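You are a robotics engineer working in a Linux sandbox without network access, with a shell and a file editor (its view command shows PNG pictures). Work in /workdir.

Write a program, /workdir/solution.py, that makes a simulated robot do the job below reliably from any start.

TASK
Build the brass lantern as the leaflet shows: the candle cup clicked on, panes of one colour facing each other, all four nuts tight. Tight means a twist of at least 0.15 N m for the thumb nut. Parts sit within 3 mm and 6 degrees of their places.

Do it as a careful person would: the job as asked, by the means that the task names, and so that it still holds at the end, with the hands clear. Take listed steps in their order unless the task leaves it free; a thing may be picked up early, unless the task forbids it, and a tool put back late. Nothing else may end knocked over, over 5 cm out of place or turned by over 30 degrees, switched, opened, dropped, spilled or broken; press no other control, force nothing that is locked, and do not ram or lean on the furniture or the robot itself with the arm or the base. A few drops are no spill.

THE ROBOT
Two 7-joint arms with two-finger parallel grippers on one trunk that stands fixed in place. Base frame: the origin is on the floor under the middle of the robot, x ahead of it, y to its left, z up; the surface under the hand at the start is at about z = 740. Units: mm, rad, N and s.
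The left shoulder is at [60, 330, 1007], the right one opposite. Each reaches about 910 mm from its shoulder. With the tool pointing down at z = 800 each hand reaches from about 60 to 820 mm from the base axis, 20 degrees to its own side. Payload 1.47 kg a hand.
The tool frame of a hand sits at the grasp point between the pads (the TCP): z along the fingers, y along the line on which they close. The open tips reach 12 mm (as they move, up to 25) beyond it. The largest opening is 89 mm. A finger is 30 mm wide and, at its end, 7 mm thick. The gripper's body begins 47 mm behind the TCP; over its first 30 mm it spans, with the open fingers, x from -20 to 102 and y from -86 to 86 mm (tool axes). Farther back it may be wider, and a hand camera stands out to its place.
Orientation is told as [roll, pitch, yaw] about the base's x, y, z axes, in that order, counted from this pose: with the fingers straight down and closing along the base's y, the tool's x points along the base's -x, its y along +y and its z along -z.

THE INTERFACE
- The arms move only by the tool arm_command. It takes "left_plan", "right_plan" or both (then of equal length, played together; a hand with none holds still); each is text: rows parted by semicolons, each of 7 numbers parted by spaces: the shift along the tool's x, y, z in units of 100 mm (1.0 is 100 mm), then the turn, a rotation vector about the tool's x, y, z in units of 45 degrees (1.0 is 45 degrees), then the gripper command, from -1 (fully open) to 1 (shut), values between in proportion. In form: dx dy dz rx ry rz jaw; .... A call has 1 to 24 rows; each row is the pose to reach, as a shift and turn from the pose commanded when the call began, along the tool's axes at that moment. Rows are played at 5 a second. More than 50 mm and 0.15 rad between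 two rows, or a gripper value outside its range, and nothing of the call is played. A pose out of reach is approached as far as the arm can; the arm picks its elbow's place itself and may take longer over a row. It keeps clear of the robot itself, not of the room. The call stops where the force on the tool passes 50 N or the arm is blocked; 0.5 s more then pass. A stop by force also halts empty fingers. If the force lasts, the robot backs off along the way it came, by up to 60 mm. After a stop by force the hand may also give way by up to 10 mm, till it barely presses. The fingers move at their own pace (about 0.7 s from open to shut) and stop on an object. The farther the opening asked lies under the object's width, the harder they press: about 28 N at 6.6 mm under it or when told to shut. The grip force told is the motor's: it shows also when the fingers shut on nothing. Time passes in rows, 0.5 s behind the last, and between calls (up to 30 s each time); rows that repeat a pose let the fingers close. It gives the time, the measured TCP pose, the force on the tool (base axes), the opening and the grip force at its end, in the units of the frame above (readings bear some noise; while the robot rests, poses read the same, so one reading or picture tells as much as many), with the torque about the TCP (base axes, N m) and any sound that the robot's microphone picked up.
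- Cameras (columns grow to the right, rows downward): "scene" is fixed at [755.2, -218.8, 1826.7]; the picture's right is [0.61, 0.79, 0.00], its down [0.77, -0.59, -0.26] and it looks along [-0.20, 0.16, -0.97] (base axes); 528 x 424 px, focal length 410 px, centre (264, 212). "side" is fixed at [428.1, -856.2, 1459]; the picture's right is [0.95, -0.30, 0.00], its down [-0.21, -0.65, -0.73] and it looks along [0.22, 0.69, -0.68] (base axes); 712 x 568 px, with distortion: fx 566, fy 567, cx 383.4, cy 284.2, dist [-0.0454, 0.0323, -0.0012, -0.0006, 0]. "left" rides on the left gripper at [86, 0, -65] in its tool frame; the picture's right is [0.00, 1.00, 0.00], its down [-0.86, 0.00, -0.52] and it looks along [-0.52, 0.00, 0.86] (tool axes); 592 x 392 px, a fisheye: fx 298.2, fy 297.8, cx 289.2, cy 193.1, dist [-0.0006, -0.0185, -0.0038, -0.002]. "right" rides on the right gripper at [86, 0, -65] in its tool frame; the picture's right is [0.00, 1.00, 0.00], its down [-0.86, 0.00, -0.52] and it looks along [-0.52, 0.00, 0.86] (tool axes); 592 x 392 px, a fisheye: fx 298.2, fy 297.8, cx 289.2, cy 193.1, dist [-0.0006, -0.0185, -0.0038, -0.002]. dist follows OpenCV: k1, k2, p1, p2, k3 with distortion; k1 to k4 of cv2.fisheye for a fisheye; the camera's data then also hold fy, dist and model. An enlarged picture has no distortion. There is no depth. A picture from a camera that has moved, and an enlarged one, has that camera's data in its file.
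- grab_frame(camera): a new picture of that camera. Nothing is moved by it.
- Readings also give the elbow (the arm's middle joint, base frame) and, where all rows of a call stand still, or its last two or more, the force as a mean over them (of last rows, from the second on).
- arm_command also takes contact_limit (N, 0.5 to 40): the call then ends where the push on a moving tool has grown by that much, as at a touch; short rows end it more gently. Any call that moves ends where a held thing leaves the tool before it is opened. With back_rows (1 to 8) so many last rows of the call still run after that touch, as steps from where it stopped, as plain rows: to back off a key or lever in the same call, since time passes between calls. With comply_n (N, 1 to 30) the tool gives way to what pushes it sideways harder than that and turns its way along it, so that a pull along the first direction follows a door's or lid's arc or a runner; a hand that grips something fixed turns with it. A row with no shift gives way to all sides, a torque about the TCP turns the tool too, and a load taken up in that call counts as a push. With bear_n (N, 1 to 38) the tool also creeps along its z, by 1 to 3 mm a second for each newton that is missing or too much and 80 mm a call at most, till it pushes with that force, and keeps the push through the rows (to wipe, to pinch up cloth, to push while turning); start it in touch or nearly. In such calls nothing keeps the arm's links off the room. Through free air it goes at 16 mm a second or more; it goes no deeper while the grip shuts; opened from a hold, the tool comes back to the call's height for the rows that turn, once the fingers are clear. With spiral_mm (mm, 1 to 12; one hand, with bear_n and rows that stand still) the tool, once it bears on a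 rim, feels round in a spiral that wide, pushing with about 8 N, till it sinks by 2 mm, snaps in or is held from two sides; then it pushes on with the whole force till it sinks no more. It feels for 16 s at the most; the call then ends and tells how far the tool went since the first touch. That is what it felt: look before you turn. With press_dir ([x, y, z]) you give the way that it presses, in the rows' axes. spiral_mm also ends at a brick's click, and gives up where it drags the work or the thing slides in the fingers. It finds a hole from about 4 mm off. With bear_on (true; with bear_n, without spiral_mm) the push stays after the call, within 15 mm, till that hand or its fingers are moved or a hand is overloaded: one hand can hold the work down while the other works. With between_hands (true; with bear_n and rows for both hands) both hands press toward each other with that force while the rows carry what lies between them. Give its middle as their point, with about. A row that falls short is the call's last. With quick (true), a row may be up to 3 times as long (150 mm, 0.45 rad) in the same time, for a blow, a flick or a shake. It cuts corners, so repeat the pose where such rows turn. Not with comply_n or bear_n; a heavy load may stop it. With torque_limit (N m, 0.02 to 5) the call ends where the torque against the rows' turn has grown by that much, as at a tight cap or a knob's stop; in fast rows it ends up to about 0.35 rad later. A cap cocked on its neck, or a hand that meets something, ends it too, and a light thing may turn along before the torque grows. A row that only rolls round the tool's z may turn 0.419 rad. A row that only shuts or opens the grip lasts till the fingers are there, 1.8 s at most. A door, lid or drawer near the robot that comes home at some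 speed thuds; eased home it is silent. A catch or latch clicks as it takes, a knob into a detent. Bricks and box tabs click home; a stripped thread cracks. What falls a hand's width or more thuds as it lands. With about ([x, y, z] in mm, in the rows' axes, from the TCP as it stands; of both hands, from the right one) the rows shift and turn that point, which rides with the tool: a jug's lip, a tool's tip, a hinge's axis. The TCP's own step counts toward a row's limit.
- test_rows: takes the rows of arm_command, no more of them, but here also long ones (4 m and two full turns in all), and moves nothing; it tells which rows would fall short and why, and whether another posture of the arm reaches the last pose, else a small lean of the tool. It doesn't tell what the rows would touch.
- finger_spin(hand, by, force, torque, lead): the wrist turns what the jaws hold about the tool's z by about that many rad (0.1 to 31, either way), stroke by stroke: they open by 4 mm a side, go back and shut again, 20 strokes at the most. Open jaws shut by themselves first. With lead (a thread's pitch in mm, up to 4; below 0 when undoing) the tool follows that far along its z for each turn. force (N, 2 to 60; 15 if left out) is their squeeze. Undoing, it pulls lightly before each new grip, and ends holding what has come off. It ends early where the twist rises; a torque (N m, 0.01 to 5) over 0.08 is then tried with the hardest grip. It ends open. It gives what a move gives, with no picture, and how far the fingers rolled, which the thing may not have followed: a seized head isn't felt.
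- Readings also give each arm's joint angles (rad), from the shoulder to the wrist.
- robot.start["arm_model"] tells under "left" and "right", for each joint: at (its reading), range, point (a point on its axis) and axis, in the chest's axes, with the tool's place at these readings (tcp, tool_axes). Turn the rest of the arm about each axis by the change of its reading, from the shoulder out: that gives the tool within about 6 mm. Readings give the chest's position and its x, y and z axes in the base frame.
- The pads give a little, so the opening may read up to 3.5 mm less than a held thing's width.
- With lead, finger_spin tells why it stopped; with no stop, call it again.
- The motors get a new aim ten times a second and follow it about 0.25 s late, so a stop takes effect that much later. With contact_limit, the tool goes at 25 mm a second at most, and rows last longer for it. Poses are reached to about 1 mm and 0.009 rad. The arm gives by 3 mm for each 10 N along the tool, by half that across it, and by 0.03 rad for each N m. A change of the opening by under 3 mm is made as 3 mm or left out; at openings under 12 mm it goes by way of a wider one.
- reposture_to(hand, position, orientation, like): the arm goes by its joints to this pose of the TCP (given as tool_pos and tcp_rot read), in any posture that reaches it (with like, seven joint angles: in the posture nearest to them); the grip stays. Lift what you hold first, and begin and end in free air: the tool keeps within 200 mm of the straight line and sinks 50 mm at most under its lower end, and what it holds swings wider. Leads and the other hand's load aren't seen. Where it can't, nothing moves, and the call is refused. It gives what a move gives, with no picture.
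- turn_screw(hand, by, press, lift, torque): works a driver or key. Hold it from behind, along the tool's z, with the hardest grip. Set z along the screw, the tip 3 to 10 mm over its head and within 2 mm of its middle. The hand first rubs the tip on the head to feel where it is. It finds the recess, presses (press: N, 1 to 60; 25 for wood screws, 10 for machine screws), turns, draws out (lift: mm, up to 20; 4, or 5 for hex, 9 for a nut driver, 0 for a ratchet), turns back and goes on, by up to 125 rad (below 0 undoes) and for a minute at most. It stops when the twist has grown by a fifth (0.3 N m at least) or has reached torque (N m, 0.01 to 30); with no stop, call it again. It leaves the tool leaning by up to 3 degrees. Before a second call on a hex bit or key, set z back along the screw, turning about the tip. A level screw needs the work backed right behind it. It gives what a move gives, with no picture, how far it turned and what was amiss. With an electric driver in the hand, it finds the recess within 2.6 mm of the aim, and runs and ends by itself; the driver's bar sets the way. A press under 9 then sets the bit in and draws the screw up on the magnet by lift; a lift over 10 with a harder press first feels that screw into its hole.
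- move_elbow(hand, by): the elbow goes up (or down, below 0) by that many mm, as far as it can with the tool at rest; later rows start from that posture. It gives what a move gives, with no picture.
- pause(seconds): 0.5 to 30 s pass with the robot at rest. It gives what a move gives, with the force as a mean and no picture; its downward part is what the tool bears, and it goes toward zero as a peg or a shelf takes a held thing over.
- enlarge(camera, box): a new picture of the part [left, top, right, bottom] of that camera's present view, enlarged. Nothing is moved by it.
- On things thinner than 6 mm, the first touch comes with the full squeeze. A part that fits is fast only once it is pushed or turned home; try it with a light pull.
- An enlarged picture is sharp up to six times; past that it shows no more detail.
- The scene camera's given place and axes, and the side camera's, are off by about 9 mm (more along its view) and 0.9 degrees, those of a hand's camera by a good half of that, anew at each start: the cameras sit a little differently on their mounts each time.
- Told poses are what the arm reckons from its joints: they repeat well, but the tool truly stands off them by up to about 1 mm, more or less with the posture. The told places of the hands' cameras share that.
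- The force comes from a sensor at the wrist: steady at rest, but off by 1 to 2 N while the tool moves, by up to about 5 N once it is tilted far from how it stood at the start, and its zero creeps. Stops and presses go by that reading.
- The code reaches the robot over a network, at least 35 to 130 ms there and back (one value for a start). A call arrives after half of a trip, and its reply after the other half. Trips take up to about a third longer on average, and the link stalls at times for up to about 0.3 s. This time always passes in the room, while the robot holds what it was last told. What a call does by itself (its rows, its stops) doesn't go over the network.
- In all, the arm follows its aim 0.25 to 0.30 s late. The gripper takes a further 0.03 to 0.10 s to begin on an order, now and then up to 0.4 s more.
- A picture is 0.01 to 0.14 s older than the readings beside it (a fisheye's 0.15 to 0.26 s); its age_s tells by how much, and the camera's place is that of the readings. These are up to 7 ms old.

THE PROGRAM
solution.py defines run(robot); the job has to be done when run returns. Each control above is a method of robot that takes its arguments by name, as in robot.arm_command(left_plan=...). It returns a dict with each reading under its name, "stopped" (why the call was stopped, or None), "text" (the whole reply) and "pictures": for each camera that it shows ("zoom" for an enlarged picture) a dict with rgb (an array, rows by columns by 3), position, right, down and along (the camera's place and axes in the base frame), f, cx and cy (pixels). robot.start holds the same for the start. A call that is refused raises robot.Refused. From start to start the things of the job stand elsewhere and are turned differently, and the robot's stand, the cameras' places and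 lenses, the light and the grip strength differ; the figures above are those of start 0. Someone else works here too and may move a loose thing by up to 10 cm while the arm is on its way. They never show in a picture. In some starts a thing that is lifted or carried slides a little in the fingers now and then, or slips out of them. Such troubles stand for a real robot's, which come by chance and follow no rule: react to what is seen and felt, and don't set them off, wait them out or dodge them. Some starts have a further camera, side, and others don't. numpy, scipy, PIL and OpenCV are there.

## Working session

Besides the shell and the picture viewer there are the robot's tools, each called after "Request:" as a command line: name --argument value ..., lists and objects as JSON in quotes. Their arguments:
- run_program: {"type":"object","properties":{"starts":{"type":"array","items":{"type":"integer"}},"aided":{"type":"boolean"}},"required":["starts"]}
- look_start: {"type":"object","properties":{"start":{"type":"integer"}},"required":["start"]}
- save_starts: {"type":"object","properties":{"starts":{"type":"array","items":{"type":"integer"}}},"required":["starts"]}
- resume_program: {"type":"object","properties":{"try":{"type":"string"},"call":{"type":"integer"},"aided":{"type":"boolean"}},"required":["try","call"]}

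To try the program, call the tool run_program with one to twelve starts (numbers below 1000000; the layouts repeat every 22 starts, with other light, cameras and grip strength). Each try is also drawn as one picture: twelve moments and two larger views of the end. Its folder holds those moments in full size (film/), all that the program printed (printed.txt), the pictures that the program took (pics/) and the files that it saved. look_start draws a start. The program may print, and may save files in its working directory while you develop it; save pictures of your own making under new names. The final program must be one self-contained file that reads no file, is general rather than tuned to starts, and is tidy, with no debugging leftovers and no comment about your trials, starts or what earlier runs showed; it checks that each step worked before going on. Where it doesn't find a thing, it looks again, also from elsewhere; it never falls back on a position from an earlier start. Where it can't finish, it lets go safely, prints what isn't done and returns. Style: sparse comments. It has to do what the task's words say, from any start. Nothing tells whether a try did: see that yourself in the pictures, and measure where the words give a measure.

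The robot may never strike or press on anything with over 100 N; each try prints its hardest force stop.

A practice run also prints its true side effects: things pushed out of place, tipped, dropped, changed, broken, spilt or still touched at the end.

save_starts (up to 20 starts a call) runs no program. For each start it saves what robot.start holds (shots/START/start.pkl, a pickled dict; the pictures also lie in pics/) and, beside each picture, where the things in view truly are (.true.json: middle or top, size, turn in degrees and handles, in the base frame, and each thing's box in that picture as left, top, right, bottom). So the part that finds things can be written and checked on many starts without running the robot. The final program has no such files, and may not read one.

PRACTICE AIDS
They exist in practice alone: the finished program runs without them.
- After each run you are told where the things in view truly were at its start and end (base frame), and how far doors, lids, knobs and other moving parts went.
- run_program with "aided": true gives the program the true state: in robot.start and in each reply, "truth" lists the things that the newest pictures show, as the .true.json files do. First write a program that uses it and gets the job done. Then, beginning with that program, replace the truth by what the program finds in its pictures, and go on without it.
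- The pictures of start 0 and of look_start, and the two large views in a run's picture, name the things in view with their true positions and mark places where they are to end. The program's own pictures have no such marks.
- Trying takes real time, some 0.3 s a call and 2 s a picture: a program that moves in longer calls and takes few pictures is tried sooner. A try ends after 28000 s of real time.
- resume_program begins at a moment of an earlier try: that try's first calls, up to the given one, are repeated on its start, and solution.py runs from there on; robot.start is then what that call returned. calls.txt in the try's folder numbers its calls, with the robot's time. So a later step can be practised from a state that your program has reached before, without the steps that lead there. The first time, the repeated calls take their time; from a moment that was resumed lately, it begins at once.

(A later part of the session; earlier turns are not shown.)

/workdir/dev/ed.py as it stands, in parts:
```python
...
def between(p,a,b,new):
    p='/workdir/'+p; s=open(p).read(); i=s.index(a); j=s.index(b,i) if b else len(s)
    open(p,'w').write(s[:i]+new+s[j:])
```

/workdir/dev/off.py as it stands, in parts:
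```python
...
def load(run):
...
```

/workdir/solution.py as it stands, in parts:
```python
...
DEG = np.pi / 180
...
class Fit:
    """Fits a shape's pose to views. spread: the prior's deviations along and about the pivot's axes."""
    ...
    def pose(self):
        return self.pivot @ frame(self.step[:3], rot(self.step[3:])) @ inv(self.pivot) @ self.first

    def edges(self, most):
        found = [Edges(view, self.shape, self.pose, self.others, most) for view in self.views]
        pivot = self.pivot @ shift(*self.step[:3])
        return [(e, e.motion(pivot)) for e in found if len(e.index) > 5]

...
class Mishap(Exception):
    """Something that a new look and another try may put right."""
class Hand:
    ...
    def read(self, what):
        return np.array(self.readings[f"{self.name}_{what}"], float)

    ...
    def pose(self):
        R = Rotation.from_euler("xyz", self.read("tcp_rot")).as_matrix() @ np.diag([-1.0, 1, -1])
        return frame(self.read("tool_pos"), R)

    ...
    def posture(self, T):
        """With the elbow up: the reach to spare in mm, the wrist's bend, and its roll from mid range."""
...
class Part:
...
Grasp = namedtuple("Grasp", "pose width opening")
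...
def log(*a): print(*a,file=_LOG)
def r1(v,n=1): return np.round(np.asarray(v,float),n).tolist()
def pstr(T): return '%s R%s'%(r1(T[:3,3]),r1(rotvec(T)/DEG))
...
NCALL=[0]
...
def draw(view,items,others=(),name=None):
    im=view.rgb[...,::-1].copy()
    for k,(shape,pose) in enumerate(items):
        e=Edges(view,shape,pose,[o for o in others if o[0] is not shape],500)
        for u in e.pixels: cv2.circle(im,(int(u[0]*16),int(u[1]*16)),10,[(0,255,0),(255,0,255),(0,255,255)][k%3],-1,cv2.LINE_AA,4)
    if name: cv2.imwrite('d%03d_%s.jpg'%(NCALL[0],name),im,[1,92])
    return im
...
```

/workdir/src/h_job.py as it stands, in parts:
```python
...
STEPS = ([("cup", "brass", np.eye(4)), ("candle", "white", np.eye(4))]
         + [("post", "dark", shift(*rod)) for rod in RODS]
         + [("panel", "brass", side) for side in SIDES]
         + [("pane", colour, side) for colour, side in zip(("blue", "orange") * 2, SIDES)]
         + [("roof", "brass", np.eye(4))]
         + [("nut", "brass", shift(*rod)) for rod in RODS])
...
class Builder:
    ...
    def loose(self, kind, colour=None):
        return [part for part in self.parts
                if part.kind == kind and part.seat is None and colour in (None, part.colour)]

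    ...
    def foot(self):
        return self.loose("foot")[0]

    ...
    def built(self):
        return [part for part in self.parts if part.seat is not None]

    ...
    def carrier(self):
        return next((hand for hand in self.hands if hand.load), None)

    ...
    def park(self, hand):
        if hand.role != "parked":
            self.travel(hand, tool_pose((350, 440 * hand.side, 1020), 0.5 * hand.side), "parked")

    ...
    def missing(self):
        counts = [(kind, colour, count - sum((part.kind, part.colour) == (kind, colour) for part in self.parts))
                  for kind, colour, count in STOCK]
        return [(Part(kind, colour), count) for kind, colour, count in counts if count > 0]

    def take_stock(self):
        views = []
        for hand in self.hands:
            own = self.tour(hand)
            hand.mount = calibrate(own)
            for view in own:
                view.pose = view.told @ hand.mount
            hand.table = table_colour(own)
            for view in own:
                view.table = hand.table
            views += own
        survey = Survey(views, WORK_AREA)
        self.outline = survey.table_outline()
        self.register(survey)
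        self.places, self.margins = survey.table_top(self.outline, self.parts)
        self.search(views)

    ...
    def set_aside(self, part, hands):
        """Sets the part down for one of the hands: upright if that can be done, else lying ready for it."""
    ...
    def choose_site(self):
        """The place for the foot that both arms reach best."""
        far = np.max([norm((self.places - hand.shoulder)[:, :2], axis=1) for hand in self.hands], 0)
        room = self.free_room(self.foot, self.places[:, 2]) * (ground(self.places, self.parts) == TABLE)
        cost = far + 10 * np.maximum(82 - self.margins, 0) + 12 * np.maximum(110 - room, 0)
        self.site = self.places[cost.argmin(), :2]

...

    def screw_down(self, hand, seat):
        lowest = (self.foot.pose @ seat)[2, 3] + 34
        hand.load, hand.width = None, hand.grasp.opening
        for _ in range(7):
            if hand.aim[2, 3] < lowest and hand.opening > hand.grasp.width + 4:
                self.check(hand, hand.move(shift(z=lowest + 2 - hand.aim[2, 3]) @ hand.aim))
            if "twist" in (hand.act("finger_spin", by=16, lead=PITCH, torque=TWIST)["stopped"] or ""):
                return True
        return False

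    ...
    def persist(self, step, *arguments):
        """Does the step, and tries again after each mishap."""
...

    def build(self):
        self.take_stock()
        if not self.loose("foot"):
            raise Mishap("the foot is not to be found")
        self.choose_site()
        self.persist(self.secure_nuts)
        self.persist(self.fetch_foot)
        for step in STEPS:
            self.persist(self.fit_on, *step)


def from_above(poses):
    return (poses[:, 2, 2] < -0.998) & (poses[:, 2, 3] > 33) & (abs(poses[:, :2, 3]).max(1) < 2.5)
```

```bash
cd /workdir; for f in dev/build.sh dev/dbg.py dev/trace.py dev/e3.py dev/e4.py dev/off.py dev/t5.py dev/ed.py dev/m.py; do echo "=== $f"; cat $f; done; ls runs
```

```text
=== dev/build.sh
#!/bin/bash
cd /workdir; if [ -n "$1" ]; then cat src/*.py dev/dbg.py dev/trace.py dev/$1.py > solution.py; else cat src/*.py > solution.py; fi; python3 -m py_compile solution.py && wc -l solution.py
=== dev/dbg.py

# ---- development hooks
import pickle as _pk, time as _tm, json as _js
_LOG=open('log.txt','w',buffering=1); _T0=_tm.time()
def log(*a): print(*a,file=_LOG)
def r1(v,n=1): return np.round(np.asarray(v,float),n).tolist()
def pstr(T): return '%s R%s'%(r1(T[:3,3]),r1(rotvec(T)/DEG))
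_call=Hand.call
NCALL=[0]
def _logged(self,control,**k):
    r=_call(self,control,**k); NCALL[0]+=1
    if control in('enlarge','grab_frame'):
        return r
    extra={a:b for a,b in k.items() if not a.endswith('_plan') and a!='hand'}
    n=k.get(self.name+'_plan','').count(';')+1
    tail=[l[:16] if 'as was asked' in l else l[:400] for l in r['text'].split('\n') if not l.startswith(('time','left_','right_','chest','left joints','right joints','truth','stops so far'))]
    log('  #%d %.0fs/%.0f %s %s n%d %s -> %s F%s T%s op%s/%s q%s %s'%(NCALL[0],r.get('time',0),_tm.time()-_T0,self.name[0],control[:5],n,extra or '',r1(self.read('tool_pos')),r1(self.read('force')),r1(self.read('torque'),2),self.opening,self.read('gripper_force'),r1(self.read('joint angles')[4:]),tail or ''))
    return r
Hand.call=_logged
def draw(view,items,others=(),name=None):
    im=view.rgb[...,::-1].copy()
    for k,(shape,pose) in enumerate(items):
        e=Edges(view,shape,pose,[o for o in others if o[0] is not shape],500)
        for u in e.pixels: cv2.circle(im,(int(u[0]*16),int(u[1]*16)),10,[(0,255,0),(255,0,255),(0,255,255)][k%3],-1,cv2.LINE_AA,4)
    if name: cv2.imwrite('d%03d_%s.jpg'%(NCALL[0],name),im,[1,92])
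    return im
def truth(readings,name): return [t for t in readings['truth'] if t['name']==name]
def tpose(t): return shift(*t['centre'][:2],t['foot_top_z'][0])@turn(Z,t['yaw']*DEG)
=== dev/trace.py

# ---- tracing
import traceback as _tb
_refine=Fit.refine
LASTFIT=[]
def _ref(self,*a,**k):
    r=_refine(self,*a,**k); LASTFIT.append(self); del LASTFIT[:-6]; return r
Fit.refine=_ref
_pic=Hand.picture
VIEWS=[]
def _p(self,*a,**k):
    v=_pic(self,*a,**k); VIEWS.append(v); del VIEWS[:-12]; return v
Hand.picture=_p
def _wrap(cls,name,after):
    f=getattr(cls,name)
    def g(self,*a,**k):
        t=_tm.time(); before=after(self,'pre',a,None)
        try: r=f(self,*a,**k)
        except Mishap as e:
            log('  !!',name,e); after(self,'fail',a,before); raise
        after(self,'post',a,(before,r,_tm.time()-t)); return r
    setattr(cls,name,g)
def tnear(b,part):
    tt=[t for t in b.readings.get('truth',[]) if KIND.get(t['name'])==part.kind]
    if not tt: return ''
    t=min(tt,key=lambda t:norm(t['centre']-part.middle)); return 'truth d%s yaw %s tilt %s z%s'%(r1(part.middle-t['centre']),t['yaw'],t['tilt'],t['foot_top_z'])
KIND={'lantern foot':'foot','short candle':'candle','corner post':'post','pierced panel':'panel','orange pane':'pane','blue pane':'pane','domed roof':'roof','candle cup':'cup'}
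def _sight(b,when,a,x):
    hand,part=a[:2]
    if when=='pre': return part.pose
    log('  sight',part.kind,pstr(part.pose),'scores',[round(float(f.score),2) for f in LASTFIT[-(4 if part.kind=='nut' else 1):]],tnear(b,part))
    draw(VIEWS[-1],[(part.shape,part.pose)],[(p.shape,p.pose) for p in b.parts if p is not part],part.kind)
_wrap(Builder,'sight',_sight)
def _lant(b,when,a,x):
    if when=='pre': return b.foot.pose
    f=LASTFIT[-1]; loads=[(h.load.shape,h.load.pose) for h in b.hands if h.load]
    log('  lantern',pstr(f.pose),'score %.2f'%f.score,'step',r1(f.step[:3]),r1(f.step[3:]/DEG,2),tnear(b,b.foot))
    it=[(f.shape,f.pose)]
    for k,v in enumerate(a[0]): draw(v,it,it+loads,'lantern%d'%k)
_wrap(Builder,'lantern_in',_lant)
def _load(b,when,a,x):
    views,hand=a
    if when=='pre': return hand.in_hand
    f=LASTFIT[-1]; log('  load score %.2f'%f.score,'step',r1(f.step[:3],2),r1(f.step[3:]/DEG,2),'doubt',r1(f.doubt[:3],2),r1(f.doubt[3:]/DEG,2))
    for k,v in enumerate(views): draw(v,[(f.shape,f.pose)],[],'load%d'%k)
    if len(views)>1 and when=='post':
        for v in views:
            g=Fit(f.shape,f.first,[v],f.others,f.spread/[1,1,1,DEG,DEG,DEG],f.pivot).search(1.5).refine()
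            log('     alone %.2f'%g.score,'bottom diff',r1((g.pose[:3,3]-f.pose[:3,3])@views[0].tool[:3,:3],2),'ry %.2f'%((g.step[4]-f.step[4])/DEG))
_wrap(Builder,'sight_load',_load)
def _res(name):
    def h(b,when,a,x):
        if when=='post': log('  %s ->'%name,x[1] if name!='pick' else (x[1][0].name,pstr(x[1][0].in_hand)),'%.1fs'%x[2])
    return h
for _n in ('feel','lower','pick'): _wrap(Builder,_n,_res(_n))
_plan=plan
def plan(hand,part,*a,**k):
    t=_tm.time(); r=_plan(hand,part,*a,**k)
    log('  plan',hand.name,part.kind,r1(part.middle),r and ('cost %.2f'%r[0],pstr(r[1].pose),r[1].opening,'pick',r1(hand.posture(part.pose@r[1].pose),2),r1((part.pose@r[1].pose)[:3,2],2),'place',r1(hand.posture(r[2]@r[1].pose),2),r1((r[2]@r[1].pose)[:3,2],2)),'%.1fs'%(_tm.time()-t)); return r
def save(b,tag):
    rb=b.left.robot
    for h in b.hands: h.robot=None
    rd=dict(b.readings); b.readings.pop('pictures',None)
    st={'parts':[(p.kind,p.colour,p.pose,p.seat) for p in b.parts],'active':b.active and b.active.name,'n':NCALL[0],'more':{k:v for k,v in b.__dict__.items() if k not in('parts','active','hands','left','right','readings','robot') and not callable(v)},
        'hands':[{k:(b.parts.index(v) if k=='load' and v else v) for k,v in h.__dict__.items() if k not in('robot','readings')} for h in b.hands]}
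    _pk.dump(st,open('st_%s.pkl'%tag,'wb')); log('=== saved',tag,'call',NCALL[0],'time',b.readings.get('time'),'real %.0f'%(_tm.time()-_T0))
    for h in b.hands: h.robot=rb
def restore(robot,f):
    st=_pk.load(open('/workdir/runs/'+f,'rb')); b=Builder.__new__(Builder); b.readings=dict(robot.start); b.parts=[]
    for k,c,T,s in st['parts']: p=Part(k,c,T); p.seat=s; b.parts.append(p)
    b.hands=[]
    for d in st['hands']:
        h=Hand.__new__(Hand); h.__dict__.update(d); h.robot=robot; h.readings=b.readings; b.hands.append(h)
        if h.load is not None: h.load=b.parts[h.load]
    b.left,b.right=b.hands; b.active={'left':b.left,'right':b.right,None:None}[st['active']]; NCALL[0]=st['n']; b.__dict__.update(st.get('more',{}))
    return b
=== dev/e3.py
def run(robot):
    b=Builder(robot)
    try:
        b.take_stock(); b.choose_site()
        for p in b.parts: log(p.kind,p.colour,r1(p.middle),'%.2f'%p.score,'tilt %.0f'%(np.arccos(p.pose[2,2])/DEG))
        b.fetch_foot(); save(b,'foot')
        for i,step in enumerate(STEPS[:15]):
            b.fit_on(*step); save(b,i)
    except Exception as e:
        log(_tb.format_exc()); print(repr(e))
=== dev/e4.py
def spin(h,**k):
    r=h.call('finger_spin',hand=h.name,**k); h.aim=h.pose; log(r['text'][-700:]); return r
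def run(robot):
    b=restore(robot,'009_start6/st_13.pkl')
    P=np.mgrid[485:800:6,-560:500:6,740:741].reshape(3,-1).T.astype(float); b.places=P; b.margins=np.min([P[:,0]-485,800-P[:,0],P[:,1]+560],0); b.site=b.foot.pose[:2,3]
    try:
        b.fit_on(*STEPS[14]); save(b,14)
        def fin(hand,part,seat,short):
            save(b,'touch'); log('short',short)
            pts=apply(b.foot.pose@seat,np.array(list(product((-20,20),(-20,20),(-10,55)))))
            def look(n): cv2.imwrite('look%d.jpg'%n,(b.left if hand is b.right else b.right).picture(pts).rgb[...,::-1])
            look(0)
            spin(hand,by=6.28,lead=1.0,torque=0.25); look(1)
            spin(hand,by=12.56,lead=1.0,torque=0.25); look(2); spin(hand,by=31,lead=1.0,torque=0.25); look(3); spin(hand,by=31,lead=1.0,torque=0.25); look(4)
        b.finish=fin
        _l=b.lower
        def low(hand,seat,entry):
            _l(hand,seat,entry); return 0
        b.lower=low
        b.fit_on(*STEPS[15])
    except Exception as e:
        log(_tb.format_exc()); print(repr(e))
=== dev/off.py
import glob,os,time,pickle,sys
src=''.join(open(f).read() for f in sorted(glob.glob('/workdir/src/*.py')))
os.chdir('/workdir/v')
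exec(compile(src,'/workdir/v/all.py','exec')); open('/workdir/v/all.py','w').write(src)
exec(open('/workdir/dev/dbg0.py').read())
KIND={'lantern foot':'foot','short candle':'candle','corner post':'post','pierced panel':'panel','orange pane':'pane','blue pane':'pane','domed roof':'roof','candle cup':'cup'}
def load(run):
    pics,tr=pickle.load(open(f'/workdir/runs/{run}/survey.pkl','rb'))
    T={}
    for t in tr: T[(t['name'],*t['centre'])]=t
    f=f'/workdir/runs/{run}/mount.pkl'
    if not os.path.exists(f):
        m={}
        for h in pics:
            t0=time.time(); m[h]=calibrate([View(p,np.eye(4)) for p in pics[h]]); print(run,h,pstr(m[h]),round(time.time()-t0,1),'s')
        pickle.dump(m,open(f,'wb'))
    m=pickle.load(open(f,'rb'))
    return {h:[View(p,m[h]) for p in pics[h]] for h in pics},list(T.values())
RUNS=[os.path.basename(os.path.dirname(f)) for f in sorted(glob.glob('/workdir/runs/*/survey.pkl'))]
def rect(v,F,ra,rb,res,grid=10):
    A,B=np.meshgrid(np.arange(ra[0],ra[1],res),np.arange(rb[1],rb[0],-res))
    u=v.project(apply(F,np.dstack([A,B,0*A]))).astype(np.float32)
    im=cv2.remap(v.rgb[...,::-1].copy(),u[...,0],u[...,1],cv2.INTER_CUBIC); o=im.copy()
    for x in np.arange(np.ceil(ra[0]/grid)*grid,ra[1],grid):
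        c=int(round((x-ra[0])/res)); cv2.line(o,(c,0),(c,9999),(0,255,0))
        if round(x/grid)%2==0:
            for q in(im,o): cv2.putText(q,'%g'%x,(c+1,10),0,.35,(255,255,255))
    for y in np.arange(np.ceil(rb[0]/grid)*grid,rb[1],grid):
        c=int(round((rb[1]-y)/res)); cv2.line(o,(0,c),(9999,c),(0,255,0))
        if round(y/grid)%2==0:
            for q in(im,o): cv2.putText(q,'%g'%y,(1,c-1),0,.35,(255,255,255))
    return cv2.addWeighted(im,.8,o,.2,0)
def tile(ims,cols,out):
    H=max(i.shape[0] for i in ims);W=max(i.shape[1] for i in ims)
    o=np.zeros((H*((len(ims)+cols-1)//cols),W*cols,3),np.uint8)
    for k,i in enumerate(ims): o[k//cols*H:k//cols*H+i.shape[0],k%cols*W:k%cols*W+i.shape[1]]=i
    cv2.imwrite(out,o)
import json
def state(run,tag):
    st=pickle.load(open(f'/workdir/runs/{run}/st_{tag}.pkl','rb')); parts=[]
    for k,c,T,s in st['parts']: p=Part(k,c,T); p.seat=s; parts.append(p)
    return parts,{d['name']:d for d in st['hands']}
def pic(run,n,hand,opening=89):
    f=glob.glob(f'/workdir/runs/{run}/pics/{n:03d}_*.png')[0]; d=json.load(open(f[:-3]+'json')); d['rgb']=cv2.imread(f)[...,::-1].copy()
    for k in('position','right','down','along','dist'):
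        if k in d: d[k]=np.array(d[k])
    return View(d,hand['mount'],opening,hand['table'])
def draw2(view,items,size=None,others=()):
    im=view.rgb[...,::-1].copy()
    for k,(shape,pose) in enumerate(items):
        for u in Edges(view,shape,pose,others,500).pixels: cv2.circle(im,(int(u[0]*16),int(u[1]*16)),10,[(0,255,0),(255,0,255)][k%2],-1,cv2.LINE_AA,4)
    return cv2.resize(im,(size,size*im.shape[0]//im.shape[1]),interpolation=cv2.INTER_AREA) if size else im
=== dev/t5.py
exec(open('/workdir/dev/off.py').read())
_c=Survey.confirm
def conf(self,g,k):
    p=_c(self,g,k)
    if VERB: print('     try',g[0].kind,r1(g[0].middle),'->',p and (r1(p.middle),round(float(p.score),2)))
    return p
Survey.confirm=conf
VERB='-v' in sys.argv
for run in [a for a in sys.argv[1:] if a[0]!='-'] or RUNS:
    V,T=load(run); t0=time.time()
    for h in V:
        c=table_colour(V[h])
        for v in V[h]: v.table=c
    S=Survey(V['right']+V['left'],WORK_AREA); known=[]
    for kind,colour,n in STOCK:
        f=S.find(kind,colour,n,known); known+=f
        out=[]
        for p in f:
            tt=[t for t in T if KIND[t['name']]==kind]
            e=min([norm(p.middle-t['centre']) for t in tt]) if tt else -1
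            out.append('%.2f e%.1f t%.0f z%.0f'%(p.score,e,np.arccos(p.pose[2,2])/DEG,p.corners[:,2].min()))
        print(run,kind,colour,'OK' if len(f)==n else 'MISSING',out,'%.1fs'%(time.time()-t0))
    tile([draw(v,[(p.shape,p.pose) for p in known],[(p.shape,p.pose) for p in known]) for v in (V['right'][0],V['right'][2],V['right'][4],V['left'][2])],2,run+'.png')
    ims=[]
    for p in known:
        if p.kind in('nut','cup'):
            vs=sorted((v for v in V['right'] if v.inside(v.project(p.middle),25)),key=lambda v:norm(v.eye-p.middle))[:3]
            for v in vs+vs[:3-len(vs)]:
                u=v.project(p.middle).astype(int); im=cv2.resize(cv2.getRectSubPix(v.rgb[...,::-1].copy(),(48,48),(u[0]-.5,u[1]-.5)),None,fx=3,fy=3,interpolation=cv2.INTER_CUBIC)
                for q in Edges(v,p.shape,p.pose,(),60).pixels: cv2.circle(im,tuple(((q-u+24.5)*3).astype(int).tolist()),0,(0,255,0),-1)
                cv2.putText(im,'%.2f %d'%(p.score,np.arccos(p.pose[2,2])/DEG),(2,12),0,.4,(255,255,255)); ims.append(im)
    ALL=globals().get('ALL',[])+(ims+ims)[:15]
tile(ALL,15,'a.png')
=== dev/ed.py
def sub(p,*pairs):
    p='/workdir/'+p; s=open(p).read()
    for a,b in pairs:
        assert s.count(a)==1,(p,a,s.count(a))
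        s=s.replace(a,b)
    open(p,'w').write(s)
def between(p,a,b,new):
    p='/workdir/'+p; s=open(p).read(); i=s.index(a); j=s.index(b,i) if b else len(s)
    open(p,'w').write(s[:i]+new+s[j:])
=== dev/m.py
import sys,cv2,numpy as np
# usage: m.py out cols scale files...
out,cols,sc=sys.argv[1],int(sys.argv[2]),float(sys.argv[3])
ims=[]
for f in sys.argv[4:]:
    im=cv2.imread(f); im=cv2.resize(im,None,fx=sc,fy=sc,interpolation=cv2.INTER_CUBIC if sc>1 else cv2.INTER_AREA)
    cv2.putText(im,f.split('/')[-1][:-4],(3,14),0,.5,(255,255,255),1); ims.append(im)
H=max(i.shape[0] for i in ims);W=max(i.shape[1] for i in ims)
o=np.zeros((H*((len(ims)+cols-1)//cols),W*cols,3),np.uint8)
for k,i in enumerate(ims): o[k//cols*H:k//cols*H+i.shape[0],k%cols*W:k%cols*W+i.shape[1]]=i
cv2.imwrite(out,o)
002_start1
003_start1
004_start1
005_start1
006_start0
006_start12
006_start14
006_start17
006_start2
006_start6
007_start0
007_start1
007_start6
008_start0
008_start1
008_start3
008_start6
009_start0
009_start1
009_start2
009_start6
010_start6
011_start6
012_start6
```

```bash
cd /workdir; ls start0 start0/pics; ls runs/012_start6; tail -30 runs/012_start6/log.txt | cut -c1-330
```

```text
start0:
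pics

start0/pics:
000_left.json
000_left.png
000_right.json
000_right.png
000_scene.json
000_scene.png
000_side.json
000_side.png
calls.txt
d251_roof.jpg
d259_lantern0.jpg
d259_lantern1.jpg
d259_load0.jpg
d267_nut.jpg
d274_load0.jpg
d281_nut.jpg
d289_lantern0.jpg
d289_load0.jpg
d289_load1.jpg
film
film.png
log.txt
look0.jpg
look1.jpg
look2.jpg
look3.jpg
look4.jpg
pics
printed.txt
solution.py
st_14.pkl
st_touch.pkl
right_mean force: [0.22, 0.23, 0.94]
right_torque: [-0.14, 0.09, -0.02]
right_opening: 40.7
right_gripper_force: 0.0
right_joint angles: [1.782, -0.754, -1.087, 2.03, 2.424, -0.941, -1.997]
right_elbow: [144.1, -499.0, 1237.0]
chest position: [-0.0, -0.0, 1007.1]
chest axes: [[1.0, 0.0, 0.0], [0.0, 1.0, 0.0], [0.0, 0.0, 1.0]]
fingers rolled: 18.675
strokes: 7
  #300 755s/481 l finge n1 {'by': 31, 'lead': 1.0, 'torque': 0.25} -> [627.5, 108.0, 910.8] F[0.0, 0.2, -0.1] T[-0.04, -0.01, -0.01] op37.6/0.0 q[-0.0, 1.1, 0.3] ['fingers rolled: 0.768', 'strokes: 2', 'stopped: the twist at the wrist rose to the torque asked for']
rque: [-0.04, -0.01, -0.01]
left_opening: 37.6
left_gripper_force: 0.0
left_joint angles: [0.33, 0.506, 0.051, 1.52, -0.017, 1.1, 0.309]
left_elbow: [237.0, 267.0, 1238.0]
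right_tool_pos: [464.0, -221.4, 1039.6]
right_tcp_rot: [-0.525, 0.293, 2.803]
right_force: [0.1, 0.2, 1.0]
right_mean force: [0.15, 0.15, 1.01]
right_torque: [-0.12, 0.06, -0.03]
right_opening: 40.7
right_gripper_force: 0.1
right_joint angles: [1.782, -0.754, -1.087, 2.03, 2.424, -0.942, -1.997]
right_elbow: [144.1, -499.0, 1237.0]
chest position: [-0.0, -0.0, 1007.1]
chest axes: [[1.0, 0.0, 0.0], [0.0, 1.0, 0.0], [0.0, 0.0, 1.0]]
fingers rolled: 0.768
strokes: 2
stopped: the twist at the wrist rose to the torque asked for
```

View /workdir/start0/pics/000_side.png

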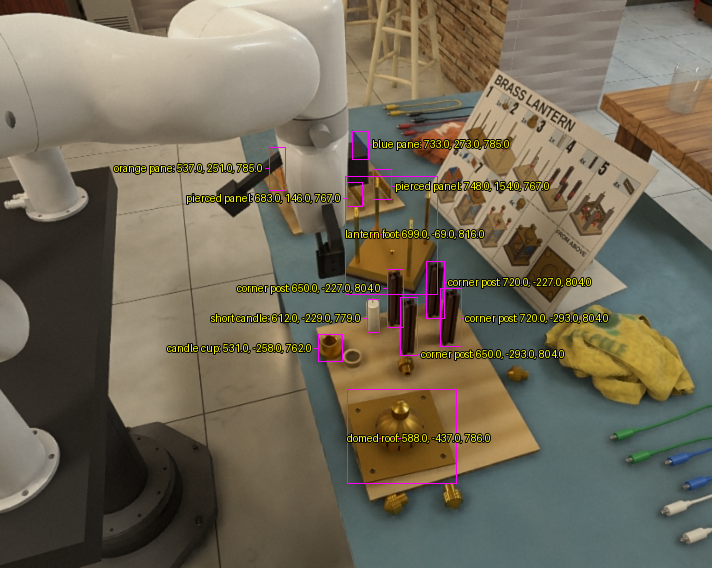

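```bash
cd /workdir; python3 - <<'E'
exec(open('dev/ed.py').read())
between('src/h_job.py','    def build(self):',None,'''    def build(self):
        self.take_stock()
        if not self.loose("foot"):
            raise Mishap("the foot is not to be found")
        self.choose_site()
        self.persist(self.secure_nuts)
        self.persist(self.fetch_foot)
        for step in STEPS:
            self.persist(self.fit_on, *step)

    def put_down(self):
        if self.carrier:
            self.set_aside(self.carrier.load, self.hands)

    def stand_clear(self):
        for hand in sorted(self.hands, key=lambda hand: hand.role != "working"):
            self.park(hand)


def from_above(poses):
    return (poses[:, 2, 2] < -0.998) & (poses[:, 2, 3] > 33) & (abs(poses[:, :2, 3]).max(1) < 2.5)


def run(robot):
    builder = Builder(robot)
    for stage in (builder.build, lambda: builder.persist(builder.put_down), lambda: builder.persist(builder.stand_clear)):
        try:
            stage()
        except (Mishap, robot.Refused) as trouble:
            print(f"Gave up: {trouble}.")
    left = [kind for kind, _, _ in STEPS[len(builder.built):]]
    print(f"Not fitted: {', '.join(left)}." if left else "The lantern is built.")
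''')
E
cat > dev/trace.py <<'E'

# ---- tracing
import traceback as _tb
_refine=Fit.refine
LASTFIT=[]
def _ref(self,*a,**k):
    r=_refine(self,*a,**k); LASTFIT.append(self); del LASTFIT[:-40]; return r
Fit.refine=_ref
_pic=Hand.picture
VIEWS=[]; PICLOG=open('views.txt','w',buffering=1)
def _p(self,*a,**k):
    v=_pic(self,*a,**k); v.n=NCALL[0]; VIEWS.append(v); del VIEWS[:-3]; print(NCALL[0],self.name,self.opening,file=PICLOG); return v
Hand.picture=_p
def _wrap(cls,name,after):
    f=getattr(cls,name)
    def g(self,*a,**k):
        t=_tm.time(); before=after(self,'pre',a,None)
        try: r=f(self,*a,**k)
        except Mishap as e:
            log('  !!',name,e); after(self,'fail',a,before); raise
        after(self,'post',a,(before,r,_tm.time()-t)); return r
    setattr(cls,name,g)
def tnear(b,part):
    tt=[t for t in b.readings.get('truth',[]) if KIND.get(t['name'])==part.kind]
    if not tt: return ''
    t=min(tt,key=lambda t:norm(t['centre']-part.middle)); return 'truth d%s yaw %s tilt %s z%s'%(r1(part.middle-t['centre']),t['yaw'],t['tilt'],t['foot_top_z'])
KIND={'lantern foot':'foot','short candle':'candle','corner post':'post','pierced panel':'panel','orange pane':'pane','blue pane':'pane','domed roof':'roof','candle cup':'cup'}
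def listing(b):
    for p in b.parts:
        if p.seat is None: log('    P',p.kind,p.colour,r1(p.middle),'%.2f'%p.score,'tilt %.0f'%(np.arccos(np.clip(p.pose[2,2],-1,1))/DEG),tnear(b,p))
    log('    missing',[(s.kind,s.colour,c) for s,c in b.missing()])
def _sight(b,when,a,x):
    hand,part=a[:2]
    if when=='pre': return part.pose
    log('  sight',part.kind,pstr(part.pose),'scores',[round(float(f.score),2) for f in LASTFIT[-(4 if part.kind=='nut' else 1):]],tnear(b,part))
    draw(VIEWS[-1],[(part.shape,part.pose)],[(p.shape,p.pose) for p in b.parts if p is not part],part.kind)
_wrap(Builder,'sight',_sight)
def _lant(b,when,a,x):
    if when=='pre': return b.foot.pose
    f=LASTFIT[-1]; loads=[(h.load.shape,h.load.pose) for h in b.hands if h.load]
    log('  lantern',pstr(f.pose),'score %.2f'%f.score,'step',r1(f.step[:3]),r1(f.step[3:]/DEG,2),tnear(b,b.foot))
    it=[(f.shape,f.pose)]
    if f.score<0.45:
      for k,v in enumerate(a[0]): draw(v,it,it+loads,'lantern%d'%k)
_wrap(Builder,'lantern_in',_lant)
def _load(b,when,a,x):
    views,hand=a
    if when=='pre': return hand.in_hand
    f=LASTFIT[-1]; log('  load score %.2f'%f.score,'step',r1(f.step[:3],2),r1(f.step[3:]/DEG,2),'doubt',r1(f.doubt[:3],2),r1(f.doubt[3:]/DEG,2))
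    for k,v in enumerate(views): draw(v,[(f.shape,f.pose)],[],'load%d'%k)
_wrap(Builder,'sight_load',_load)
def _conf(b,when,a,x):
    hand,part,seat=a
    if when=='pre': return
    fs=[f for f in LASTFIT if f.shape is part.shape and f.views[-1] is VIEWS[-1]]
    if not fs: return
    f=max(fs,key=lambda f:f.score)
    log('  confirm',part.kind,[round(float(f.score),2) for f in fs[:8]],'best %.2f'%f.score,pstr(inv(b.foot.pose@seat)@f.pose),'n',[len(e.index) for e,_ in f.edges(500)],tnear(b,part))
    for k,v in enumerate(f.views): draw(v,[(f.shape,f.pose)],f.others,'confirm%d'%k)
_wrap(Builder,'confirm',_conf)
def _res(name):
    def h(b,when,a,x):
        if when=='post': log('  %s ->'%name,x[1] if name!='take' else (x[1][0].name,pstr(x[1][0].in_hand)),'%.1fs'%x[2])
    return h
for _n in ('feel','lower','take','screw_down'): _wrap(Builder,_n,_res(_n))
def _reg(b,when,a,x):
    if when=='pre': save(b,'reg%d'%NCALL[0],[v.n for v in a[0].views])
    else: log('  register',when,x and '%.1fs'%x[2]); listing(b)
_wrap(Builder,'register',_reg)
def _rec(b,when,a,x):
    if when=='pre':
        log('MISHAP',NCALL[0],'try',b.tries,a[0]); print('mishap',NCALL[0],'%.0fs'%b.readings.get('time',0),a[0]); MISHAP[:]=[a[0]]; save(b,'m%d'%NCALL[0])
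MISHAP=[]
_wrap(Builder,'recover',_rec)
def _pers(b,when,a,x):
    if when=='pre': log('STEP',len(b.built),a[0].__name__,a[1:3]); save(b,'%s%d'%(a[0].__name__[:3],len(b.built)))
_wrap(Builder,'persist',_pers)
_plan=plan
def plan(hand,part,*a,**k):
    t=_tm.time(); r=_plan(hand,part,*a,**k)
    log('  plan',hand.name,part.kind,r1(part.middle),r and ('cost %.2f'%r[0],pstr(r[1].pose),r[1].opening,'pick',r1(hand.posture(part.pose@r[1].pose),2),r1((part.pose@r[1].pose)[:3,2],2),'place',r1(hand.posture(r[2]@r[1].pose),2),r1((r[2]@r[1].pose)[:3,2],2)),'%.1fs'%(_tm.time()-t)); return r
def _enc(b,v):
    if isinstance(v,Part): return ('PART',b.parts.index(v) if v in b.parts else None)
    if isinstance(v,Grasp): return ('GRASP',tuple(v))
    return v
def _dec(b,v):
    if isinstance(v,tuple) and len(v)==2 and isinstance(v[0],str):
        if v[0]=='PART': return None if v[1] is None else b.parts[v[1]]
        if v[0]=='GRASP': return Grasp(*v[1])
    return v
def save(b,tag,extra=None):
    st={'parts':[{k:v for k,v in p.__dict__.items() if k!='shape'} for p in b.parts],'n':NCALL[0],'extra':extra,'truth':b.readings.get('truth'),
        'readings':{k:v for k,v in b.readings.items() if k!='pictures'},'mishap':MISHAP and (str(MISHAP[0]),_enc(b,MISHAP[0].part)),
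        'more':{k:_enc(b,v) for k,v in b.__dict__.items() if k not in('parts','hands','readings','robot') and not callable(v)},
        'hands':[{k:_enc(b,v) for k,v in h.__dict__.items() if k not in('robot','readings')} for h in b.hands]}
    for h in st['hands']: h['lens']=dict(h['lens'],rgb=h['lens']['rgb'].shape)
    _pk.dump(st,open('st_%s.pkl'%tag,'wb')); log('=== saved',tag,'call',NCALL[0],'time',b.readings.get('time'),'real %.0f'%(_tm.time()-_T0))
def restore(robot,f):
    st=_pk.load(open('/workdir/runs/'+f,'rb')); b=Builder.__new__(Builder); b.robot=robot; b.readings=dict(st['readings']); b.parts=[]
    if robot: b.readings.update(robot.start)
    for d in st['parts']: p=Part(d['kind'],d['colour']); p.__dict__.update(d); b.parts.append(p)
    b.hands=[]
    for d in st['hands']:
        h=Hand.__new__(Hand); h.__dict__.update({k:_dec(b,v) for k,v in d.items()}); h.robot=robot; h.readings=b.readings; b.hands.append(h)
        h.lens=dict(h.lens,rgb=np.zeros(h.lens['rgb'],np.uint8))
    NCALL[0]=st['n']; b.__dict__.update({k:_dec(b,v) for k,v in st['more'].items()})
    global ST; ST=st
    if st['mishap']: MISHAP[:]=[Mishap(st['mishap'][0],_dec(b,st['mishap'][1]))]
    return b
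E
cat > dev/e5.py <<'E'
_run=run
def run(robot):
    try: _run(robot)
    except Exception as e:
        log(_tb.format_exc()); print(_tb.format_exc()[-500:])
E
dev/build.sh e5; python3 -m pyflakes solution.py 2>&1 | head; ls runs/012_start6/pics | head -5; head -5 runs/012_start6/calls.txt; tail -3 runs/012_start6/calls.txt
```

```text
1803 solution.py
python3.13: No module named pyflakes
293_zoom.json
293_zoom.png
299_zoom.json
299_zoom.png
301_zoom.json
1 4.3 s arm_command
2 8.3 s arm_command
3 13.8 s arm_command
4 19.3 s arm_command
5 19.4 s grab_frame
299 731.5 s enlarge
300 754.7 s finger_spin
301 754.8 s enlarge
```

Request:
run_program --starts '[0,2,3,4]' --aided true

```text
start 0: the program ran to its end; ended at 1893 s after 539 calls; force stops 0; side effects: none; picture: runs/013_start0/film.png
truly, at the start (base frame, mm): lantern foot middle [699.0, -69.0, 816.0], turned 142.0 degrees; short candle middle [612.0, -229.0, 779.0], turned 161.0 degrees; corner post middle [720.0, -293.0, 804.0], turned -90.0 degrees; pierced panel middle [552.0, 132.0, 767.0], turned -84.0 degrees; orange pane middle [537.0, 251.0, 785.0], turned -84.0 degrees; corner post middle [720.0, -227.0, 804.0], turned -90.0 degrees; pierced panel middle [617.0, 139.0, 767.0], turned -84.0 degrees; blue pane middle [606.0, 259.0, 785.0], turned -84.0 degrees; corner post middle [650.0, -227.0, 804.0], turned -90.0 degrees; pierced panel middle [683.0, 146.0, 767.0], turned -84.0 degrees; orange pane middle [668.0, 265.0, 785.0], turned -84.0 degrees; corner post middle [650.0, -293.0, 804.0], turned -90.0 degrees; pierced panel middle [748.0, 154.0, 767.0], turned -84.0 degrees; blue pane middle [733.0, 273.0, 785.0], turned -84.0 degrees; domed roof middle [588.0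, -437.0, 786.0], turned 176.0 degrees; candle cup middle [531.0, -258.0, 762.0], turned -16.0 degrees
truly, at the end (base frame, mm): lantern foot middle [568.0, -43.0, 816.0], turned 139.0 degrees; short candle middle [567.0, -43.0, 806.0], turned -150.0 degrees; corner post middle [497.0, -47.0, 819.0], turned -41.0 degrees; pierced panel middle [530.0, -10.0, 782.0], turned -132.0 degrees; orange pane middle [535.0, -80.0, 836.0], turned -41.0 degrees; corner post middle [573.0, -113.0, 819.0], turned -42.0 degrees; pierced panel middle [536.0, -80.0, 782.0], turned -41.0 degrees; blue pane middle [530.0, -9.0, 836.0], turned 49.0 degrees; corner post middle [639.0, -38.0, 819.0], turned -41.0 degrees; pierced panel middle [606.0, -76.0, 782.0], turned -131.0 degrees; orange pane middle [601.0, -5.0, 836.0], turned -41.0 degrees; corner post middle [563.0, 28.0, 819.0], turned -40.0 degrees; pierced panel middle [601.0, -5.0, 782.0], turned -41.0 degrees; blue pane middle [606.0, -76.0, 836.0], turned 49.0 degrees; domed roof middle [568.0, -43.0, 911.0], turned -131.0 degrees; candle cup middle [568.0, -43.0, 778.0], turned 18.0 degrees
The lantern is built.

start 2: the program ran to its end; ended at 1082 s after 473 calls; force stops 0; side effects: none; picture: runs/013_start2/film.png
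truly, at the start (base frame, mm): lantern foot middle [679.0, 33.0, 816.0], turned 89.0 degrees; short candle middle [685.0, -206.0, 779.0], turned 0.0 degrees; corner post middle [720.0, -193.0, 804.0], turned -90.0 degrees; pierced panel middle [539.0, 249.0, 767.0], turned -94.0 degrees; orange pane middle [546.0, 369.0, 785.0], turned -94.0 degrees; corner post middle [720.0, -127.0, 804.0], turned -90.0 degrees; pierced panel middle [605.0, 245.0, 767.0], turned -94.0 degrees; blue pane middle [615.0, 364.0, 785.0], turned -94.0 degrees; corner post middle [650.0, -127.0, 804.0], turned -90.0 degrees; pierced panel middle [671.0, 240.0, 767.0], turned -94.0 degrees; orange pane middle [677.0, 360.0, 785.0], turned -94.0 degrees; corner post middle [650.0, -193.0, 804.0], turned -90.0 degrees; pierced panel middle [737.0, 236.0, 767.0], turned -94.0 degrees; blue pane middle [743.0, 356.0, 785.0], turned -94.0 degrees; domed roof middle [686.0, -450.0, 784.0], turned -68.0 degrees; candle cup middle [560.0, -130.0, 762.0], turned -90.0 degrees
truly, at the end (base frame, mm): lantern foot middle [570.0, 12.0, 816.0], turned 74.0 degrees; short candle middle [570.0, 12.0, 806.0], turned 29.0 degrees; corner post middle [509.0, -22.0, 819.0], turned -18.0 degrees; pierced panel middle [523.0, 27.0, 782.0], turned -106.0 degrees; orange pane middle [546.0, 369.0, 785.0], turned -94.0 degrees; corner post middle [605.0, -50.0, 819.0], turned -106.0 degrees; pierced panel middle [522.0, 26.0, 818.0], turned -106.0 degrees; blue pane middle [615.0, 364.0, 785.0], turned -94.0 degrees; corner post middle [632.0, 47.0, 819.0], turned -16.0 degrees; pierced panel middle [671.0, 240.0, 767.0], turned -94.0 degrees; orange pane middle [677.0, 360.0, 785.0], turned -94.0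 degrees; corner post middle [536.0, 74.0, 819.0], turned -14.0 degrees; pierced panel middle [737.0, 236.0, 767.0], turned -94.0 degrees; blue pane middle [743.0, 356.0, 785.0], turned -94.0 degrees; domed roof middle [687.0, -450.0, 784.0], turned -68.0 degrees; candle cup middle [570.0, 12.0, 778.0], turned -61.0 degrees
mishap 60 173s the fingers missed the nut
mishap 119 319s the fingers met something beside the nut
mishap 134 352s the fingers met something beside the nut
mishap 149 386s the fingers met something beside the nut
mishap 164 420s the fingers met something beside the nut
mishap 179 454s the fingers met something beside the nut
mishap 194 488s the fingers met something beside the nut
mishap 209 522s the fingers met something beside the nut
mishap 224 556s the fingers met something beside the nut
mishap 370 817s the panel slipped out of the fingers
mishap 380 833s the panel can't be gripped
mishap 389 860s the panel can't be gripped
mishap 399 887s the panel can't be gripped
mishap 409 914s the panel can't be gripped
mishap 419 942s the panel can't be gripped
mishap 429 970s the panel can't be gripped
mishap 439 997s the panel can't be gripped
mishap 468 1059s the panel is not home
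Gave up: the panel can't be gripped.
Not fitted: panel, panel, panel, panel, pane, pane, pane, pane, roof, nut, nut, nut, nut.

start 3: the program ran to its end; ended at 1448 s after 439 calls; force stops 0; side effects: none; picture: runs/013_start3/film.png
truly, at the start (base frame, mm): lantern foot middle [727.0, 60.0, 816.0], turned -148.0 degrees; short candle middle [566.0, -150.0, 779.0], turned -119.0 degrees; corner post middle [720.0, -193.0, 804.0], turned -90.0 degrees; pierced panel middle [539.0, 254.0, 767.0], turned -94.0 degrees; orange pane middle [545.0, 374.0, 785.0], turned -94.0 degrees; corner post middle [720.0, -127.0, 804.0], turned -90.0 degrees; pierced panel middle [605.0, 250.0, 767.0], turned -94.0 degrees; blue pane middle [615.0, 369.0, 785.0], turned -94.0 degrees; corner post middle [650.0, -127.0, 804.0], turned -90.0 degrees; pierced panel middle [671.0, 246.0, 767.0], turned -94.0 degrees; orange pane middle [677.0, 365.0, 785.0], turned -94.0 degrees; corner post middle [650.0, -193.0, 804.0], turned -90.0 degrees; pierced panel middle [737.0, 241.0, 767.0], turned -94.0 degrees; blue pane middle [743.0, 361.0, 785.0], turned -94.0 degrees; domed roof middle [667.0, -316.0, 786.0], turned 167.0 degrees; candle cup middle [588.0, -101.0, 762.0], turned -10.0 degrees
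truly, at the end (base frame, mm): lantern foot middle [568.0, 23.0, 816.0], turned -138.0 degrees; short candle middle [569.0, 23.0, 806.0], turned -93.0 degrees; corner post middle [498.0, 27.0, 819.0], turned -49.0 degrees; pierced panel middle [536.0, 61.0, 782.0], turned 42.0 degrees; orange pane middle [532.0, -10.0, 836.0], turned 132.0 degrees; corner post middle [564.0, -48.0, 819.0], turned -50.0 degrees; pierced panel middle [532.0, -11.0, 782.0], turned -48.0 degrees; blue pane middle [536.0, 61.0, 836.0], turned -138.0 degrees; corner post middle [639.0, 19.0, 819.0], turned -48.0 degrees; pierced panel middle [602.0, -15.0, 782.0], turned 42.0 degrees; orange pane middle [607.0, 57.0, 836.0], turned 132.0 degrees; corner post middle [573.0, 94.0, 819.0], turned -48.0 degrees; pierced panel middle [607.0, 56.0, 782.0], turned -48.0 degrees; blue pane middle [602.0, -15.0, 836.0], turned -138.0 degrees; domed roof middle [570.0, 23.0, 911.0], turned -138.0 degrees; candle cup middle [568.0, 23.0, 778.0], turned 49.0 degrees
mishap 307 576s the roof didn't go in
The lantern is built.

start 4: the program ran to its end; ended at 942 s after 448 calls; force stops 0; side effects: none; picture: runs/013_start4/film.png
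truly, at the start (base frame, mm): lantern foot middle [688.0, -83.0, 816.0], turned -124.0 degrees; short candle middle [572.0, -336.0, 779.0], turned -87.0 degrees; corner post middle [733.0, -332.0, 804.0], turned -87.0 degrees; pierced panel middle [543.0, 110.0, 767.0], turned -91.0 degrees; orange pane middle [544.0, 230.0, 785.0], turned -91.0 degrees; corner post middle [729.0, -266.0, 804.0], turned -87.0 degrees; pierced panel middle [609.0, 108.0, 767.0], turned -91.0 degrees; blue pane middle [614.0, 228.0, 785.0], turned -91.0 degrees; corner post middle [659.0, -270.0, 804.0], turned -87.0 degrees; pierced panel middle [675.0, 107.0, 767.0], turned -91.0 degrees; orange pane middle [676.0, 227.0, 785.0], turned -91.0 degrees; corner post middle [663.0, -336.0, 804.0], turned -87.0 degrees; pierced panel middle [741.0, 105.0, 767.0], turned -91.0 degrees; blue pane middle [742.0, 225.0, 785.0], turned -91.0 degrees; domed roof middle [713.0, -586.0, 784.0], turned 118.0 degrees; candle cup middle [569.0, -278.0, 762.0], turned -87.0 degrees
truly, at the end (base frame, mm): lantern foot middle [566.0, -60.0, 816.0], turned -126.0 degrees; short candle middle [567.0, -60.0, 806.0], turned -63.0 degrees; corner post middle [577.0, -130.0, 819.0], turned -36.0 degrees; pierced panel middle [526.0, -31.0, 782.0], turned -126.0 degrees; orange pane middle [537.0, -101.0, 836.0], turned -36.0 degrees; corner post middle [497.0, -71.0, 819.0], turned -36.0 degrees; pierced panel middle [537.0, -101.0, 782.0], turned 143.0 degrees; blue pane middle [526.0, -32.0, 836.0], turned -127.0 degrees; corner post middle [556.0, 9.0, 819.0], turned -34.0 degrees; pierced panel middle [607.0, -90.0, 782.0], turned -126.0 degrees; orange pane middle [674.0, 227.0, 785.0],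 turned -91.0 degrees; corner post middle [637.0, -50.0, 819.0], turned -36.0 degrees; pierced panel middle [596.0, -21.0, 782.0], turned -36.0 degrees; blue pane middle [714.0, -148.0, 742.0], turned -45.0 degrees; domed roof middle [713.0, -586.0, 784.0], turned 118.0 degrees; candle cup middle [566.0, -60.0, 778.0], turned -33.0 degrees
mishap 358 745s the pane is not where it was
mishap 366 759s the pane can't be gripped
mishap 376 782s the pane can't be gripped
mishap 386 804s the pane can't be gripped
mishap 396 825s the pane can't be gripped
mishap 406 847s the pane can't be gripped
mishap 416 869s the pane can't be gripped
mishap 426 891s the pane can't be gripped
mishap 436 912s the pane can't be gripped
Gave up: the pane can't be gripped.
Not fitted: pane, pane, roof, nut, nut, nut, nut.
```

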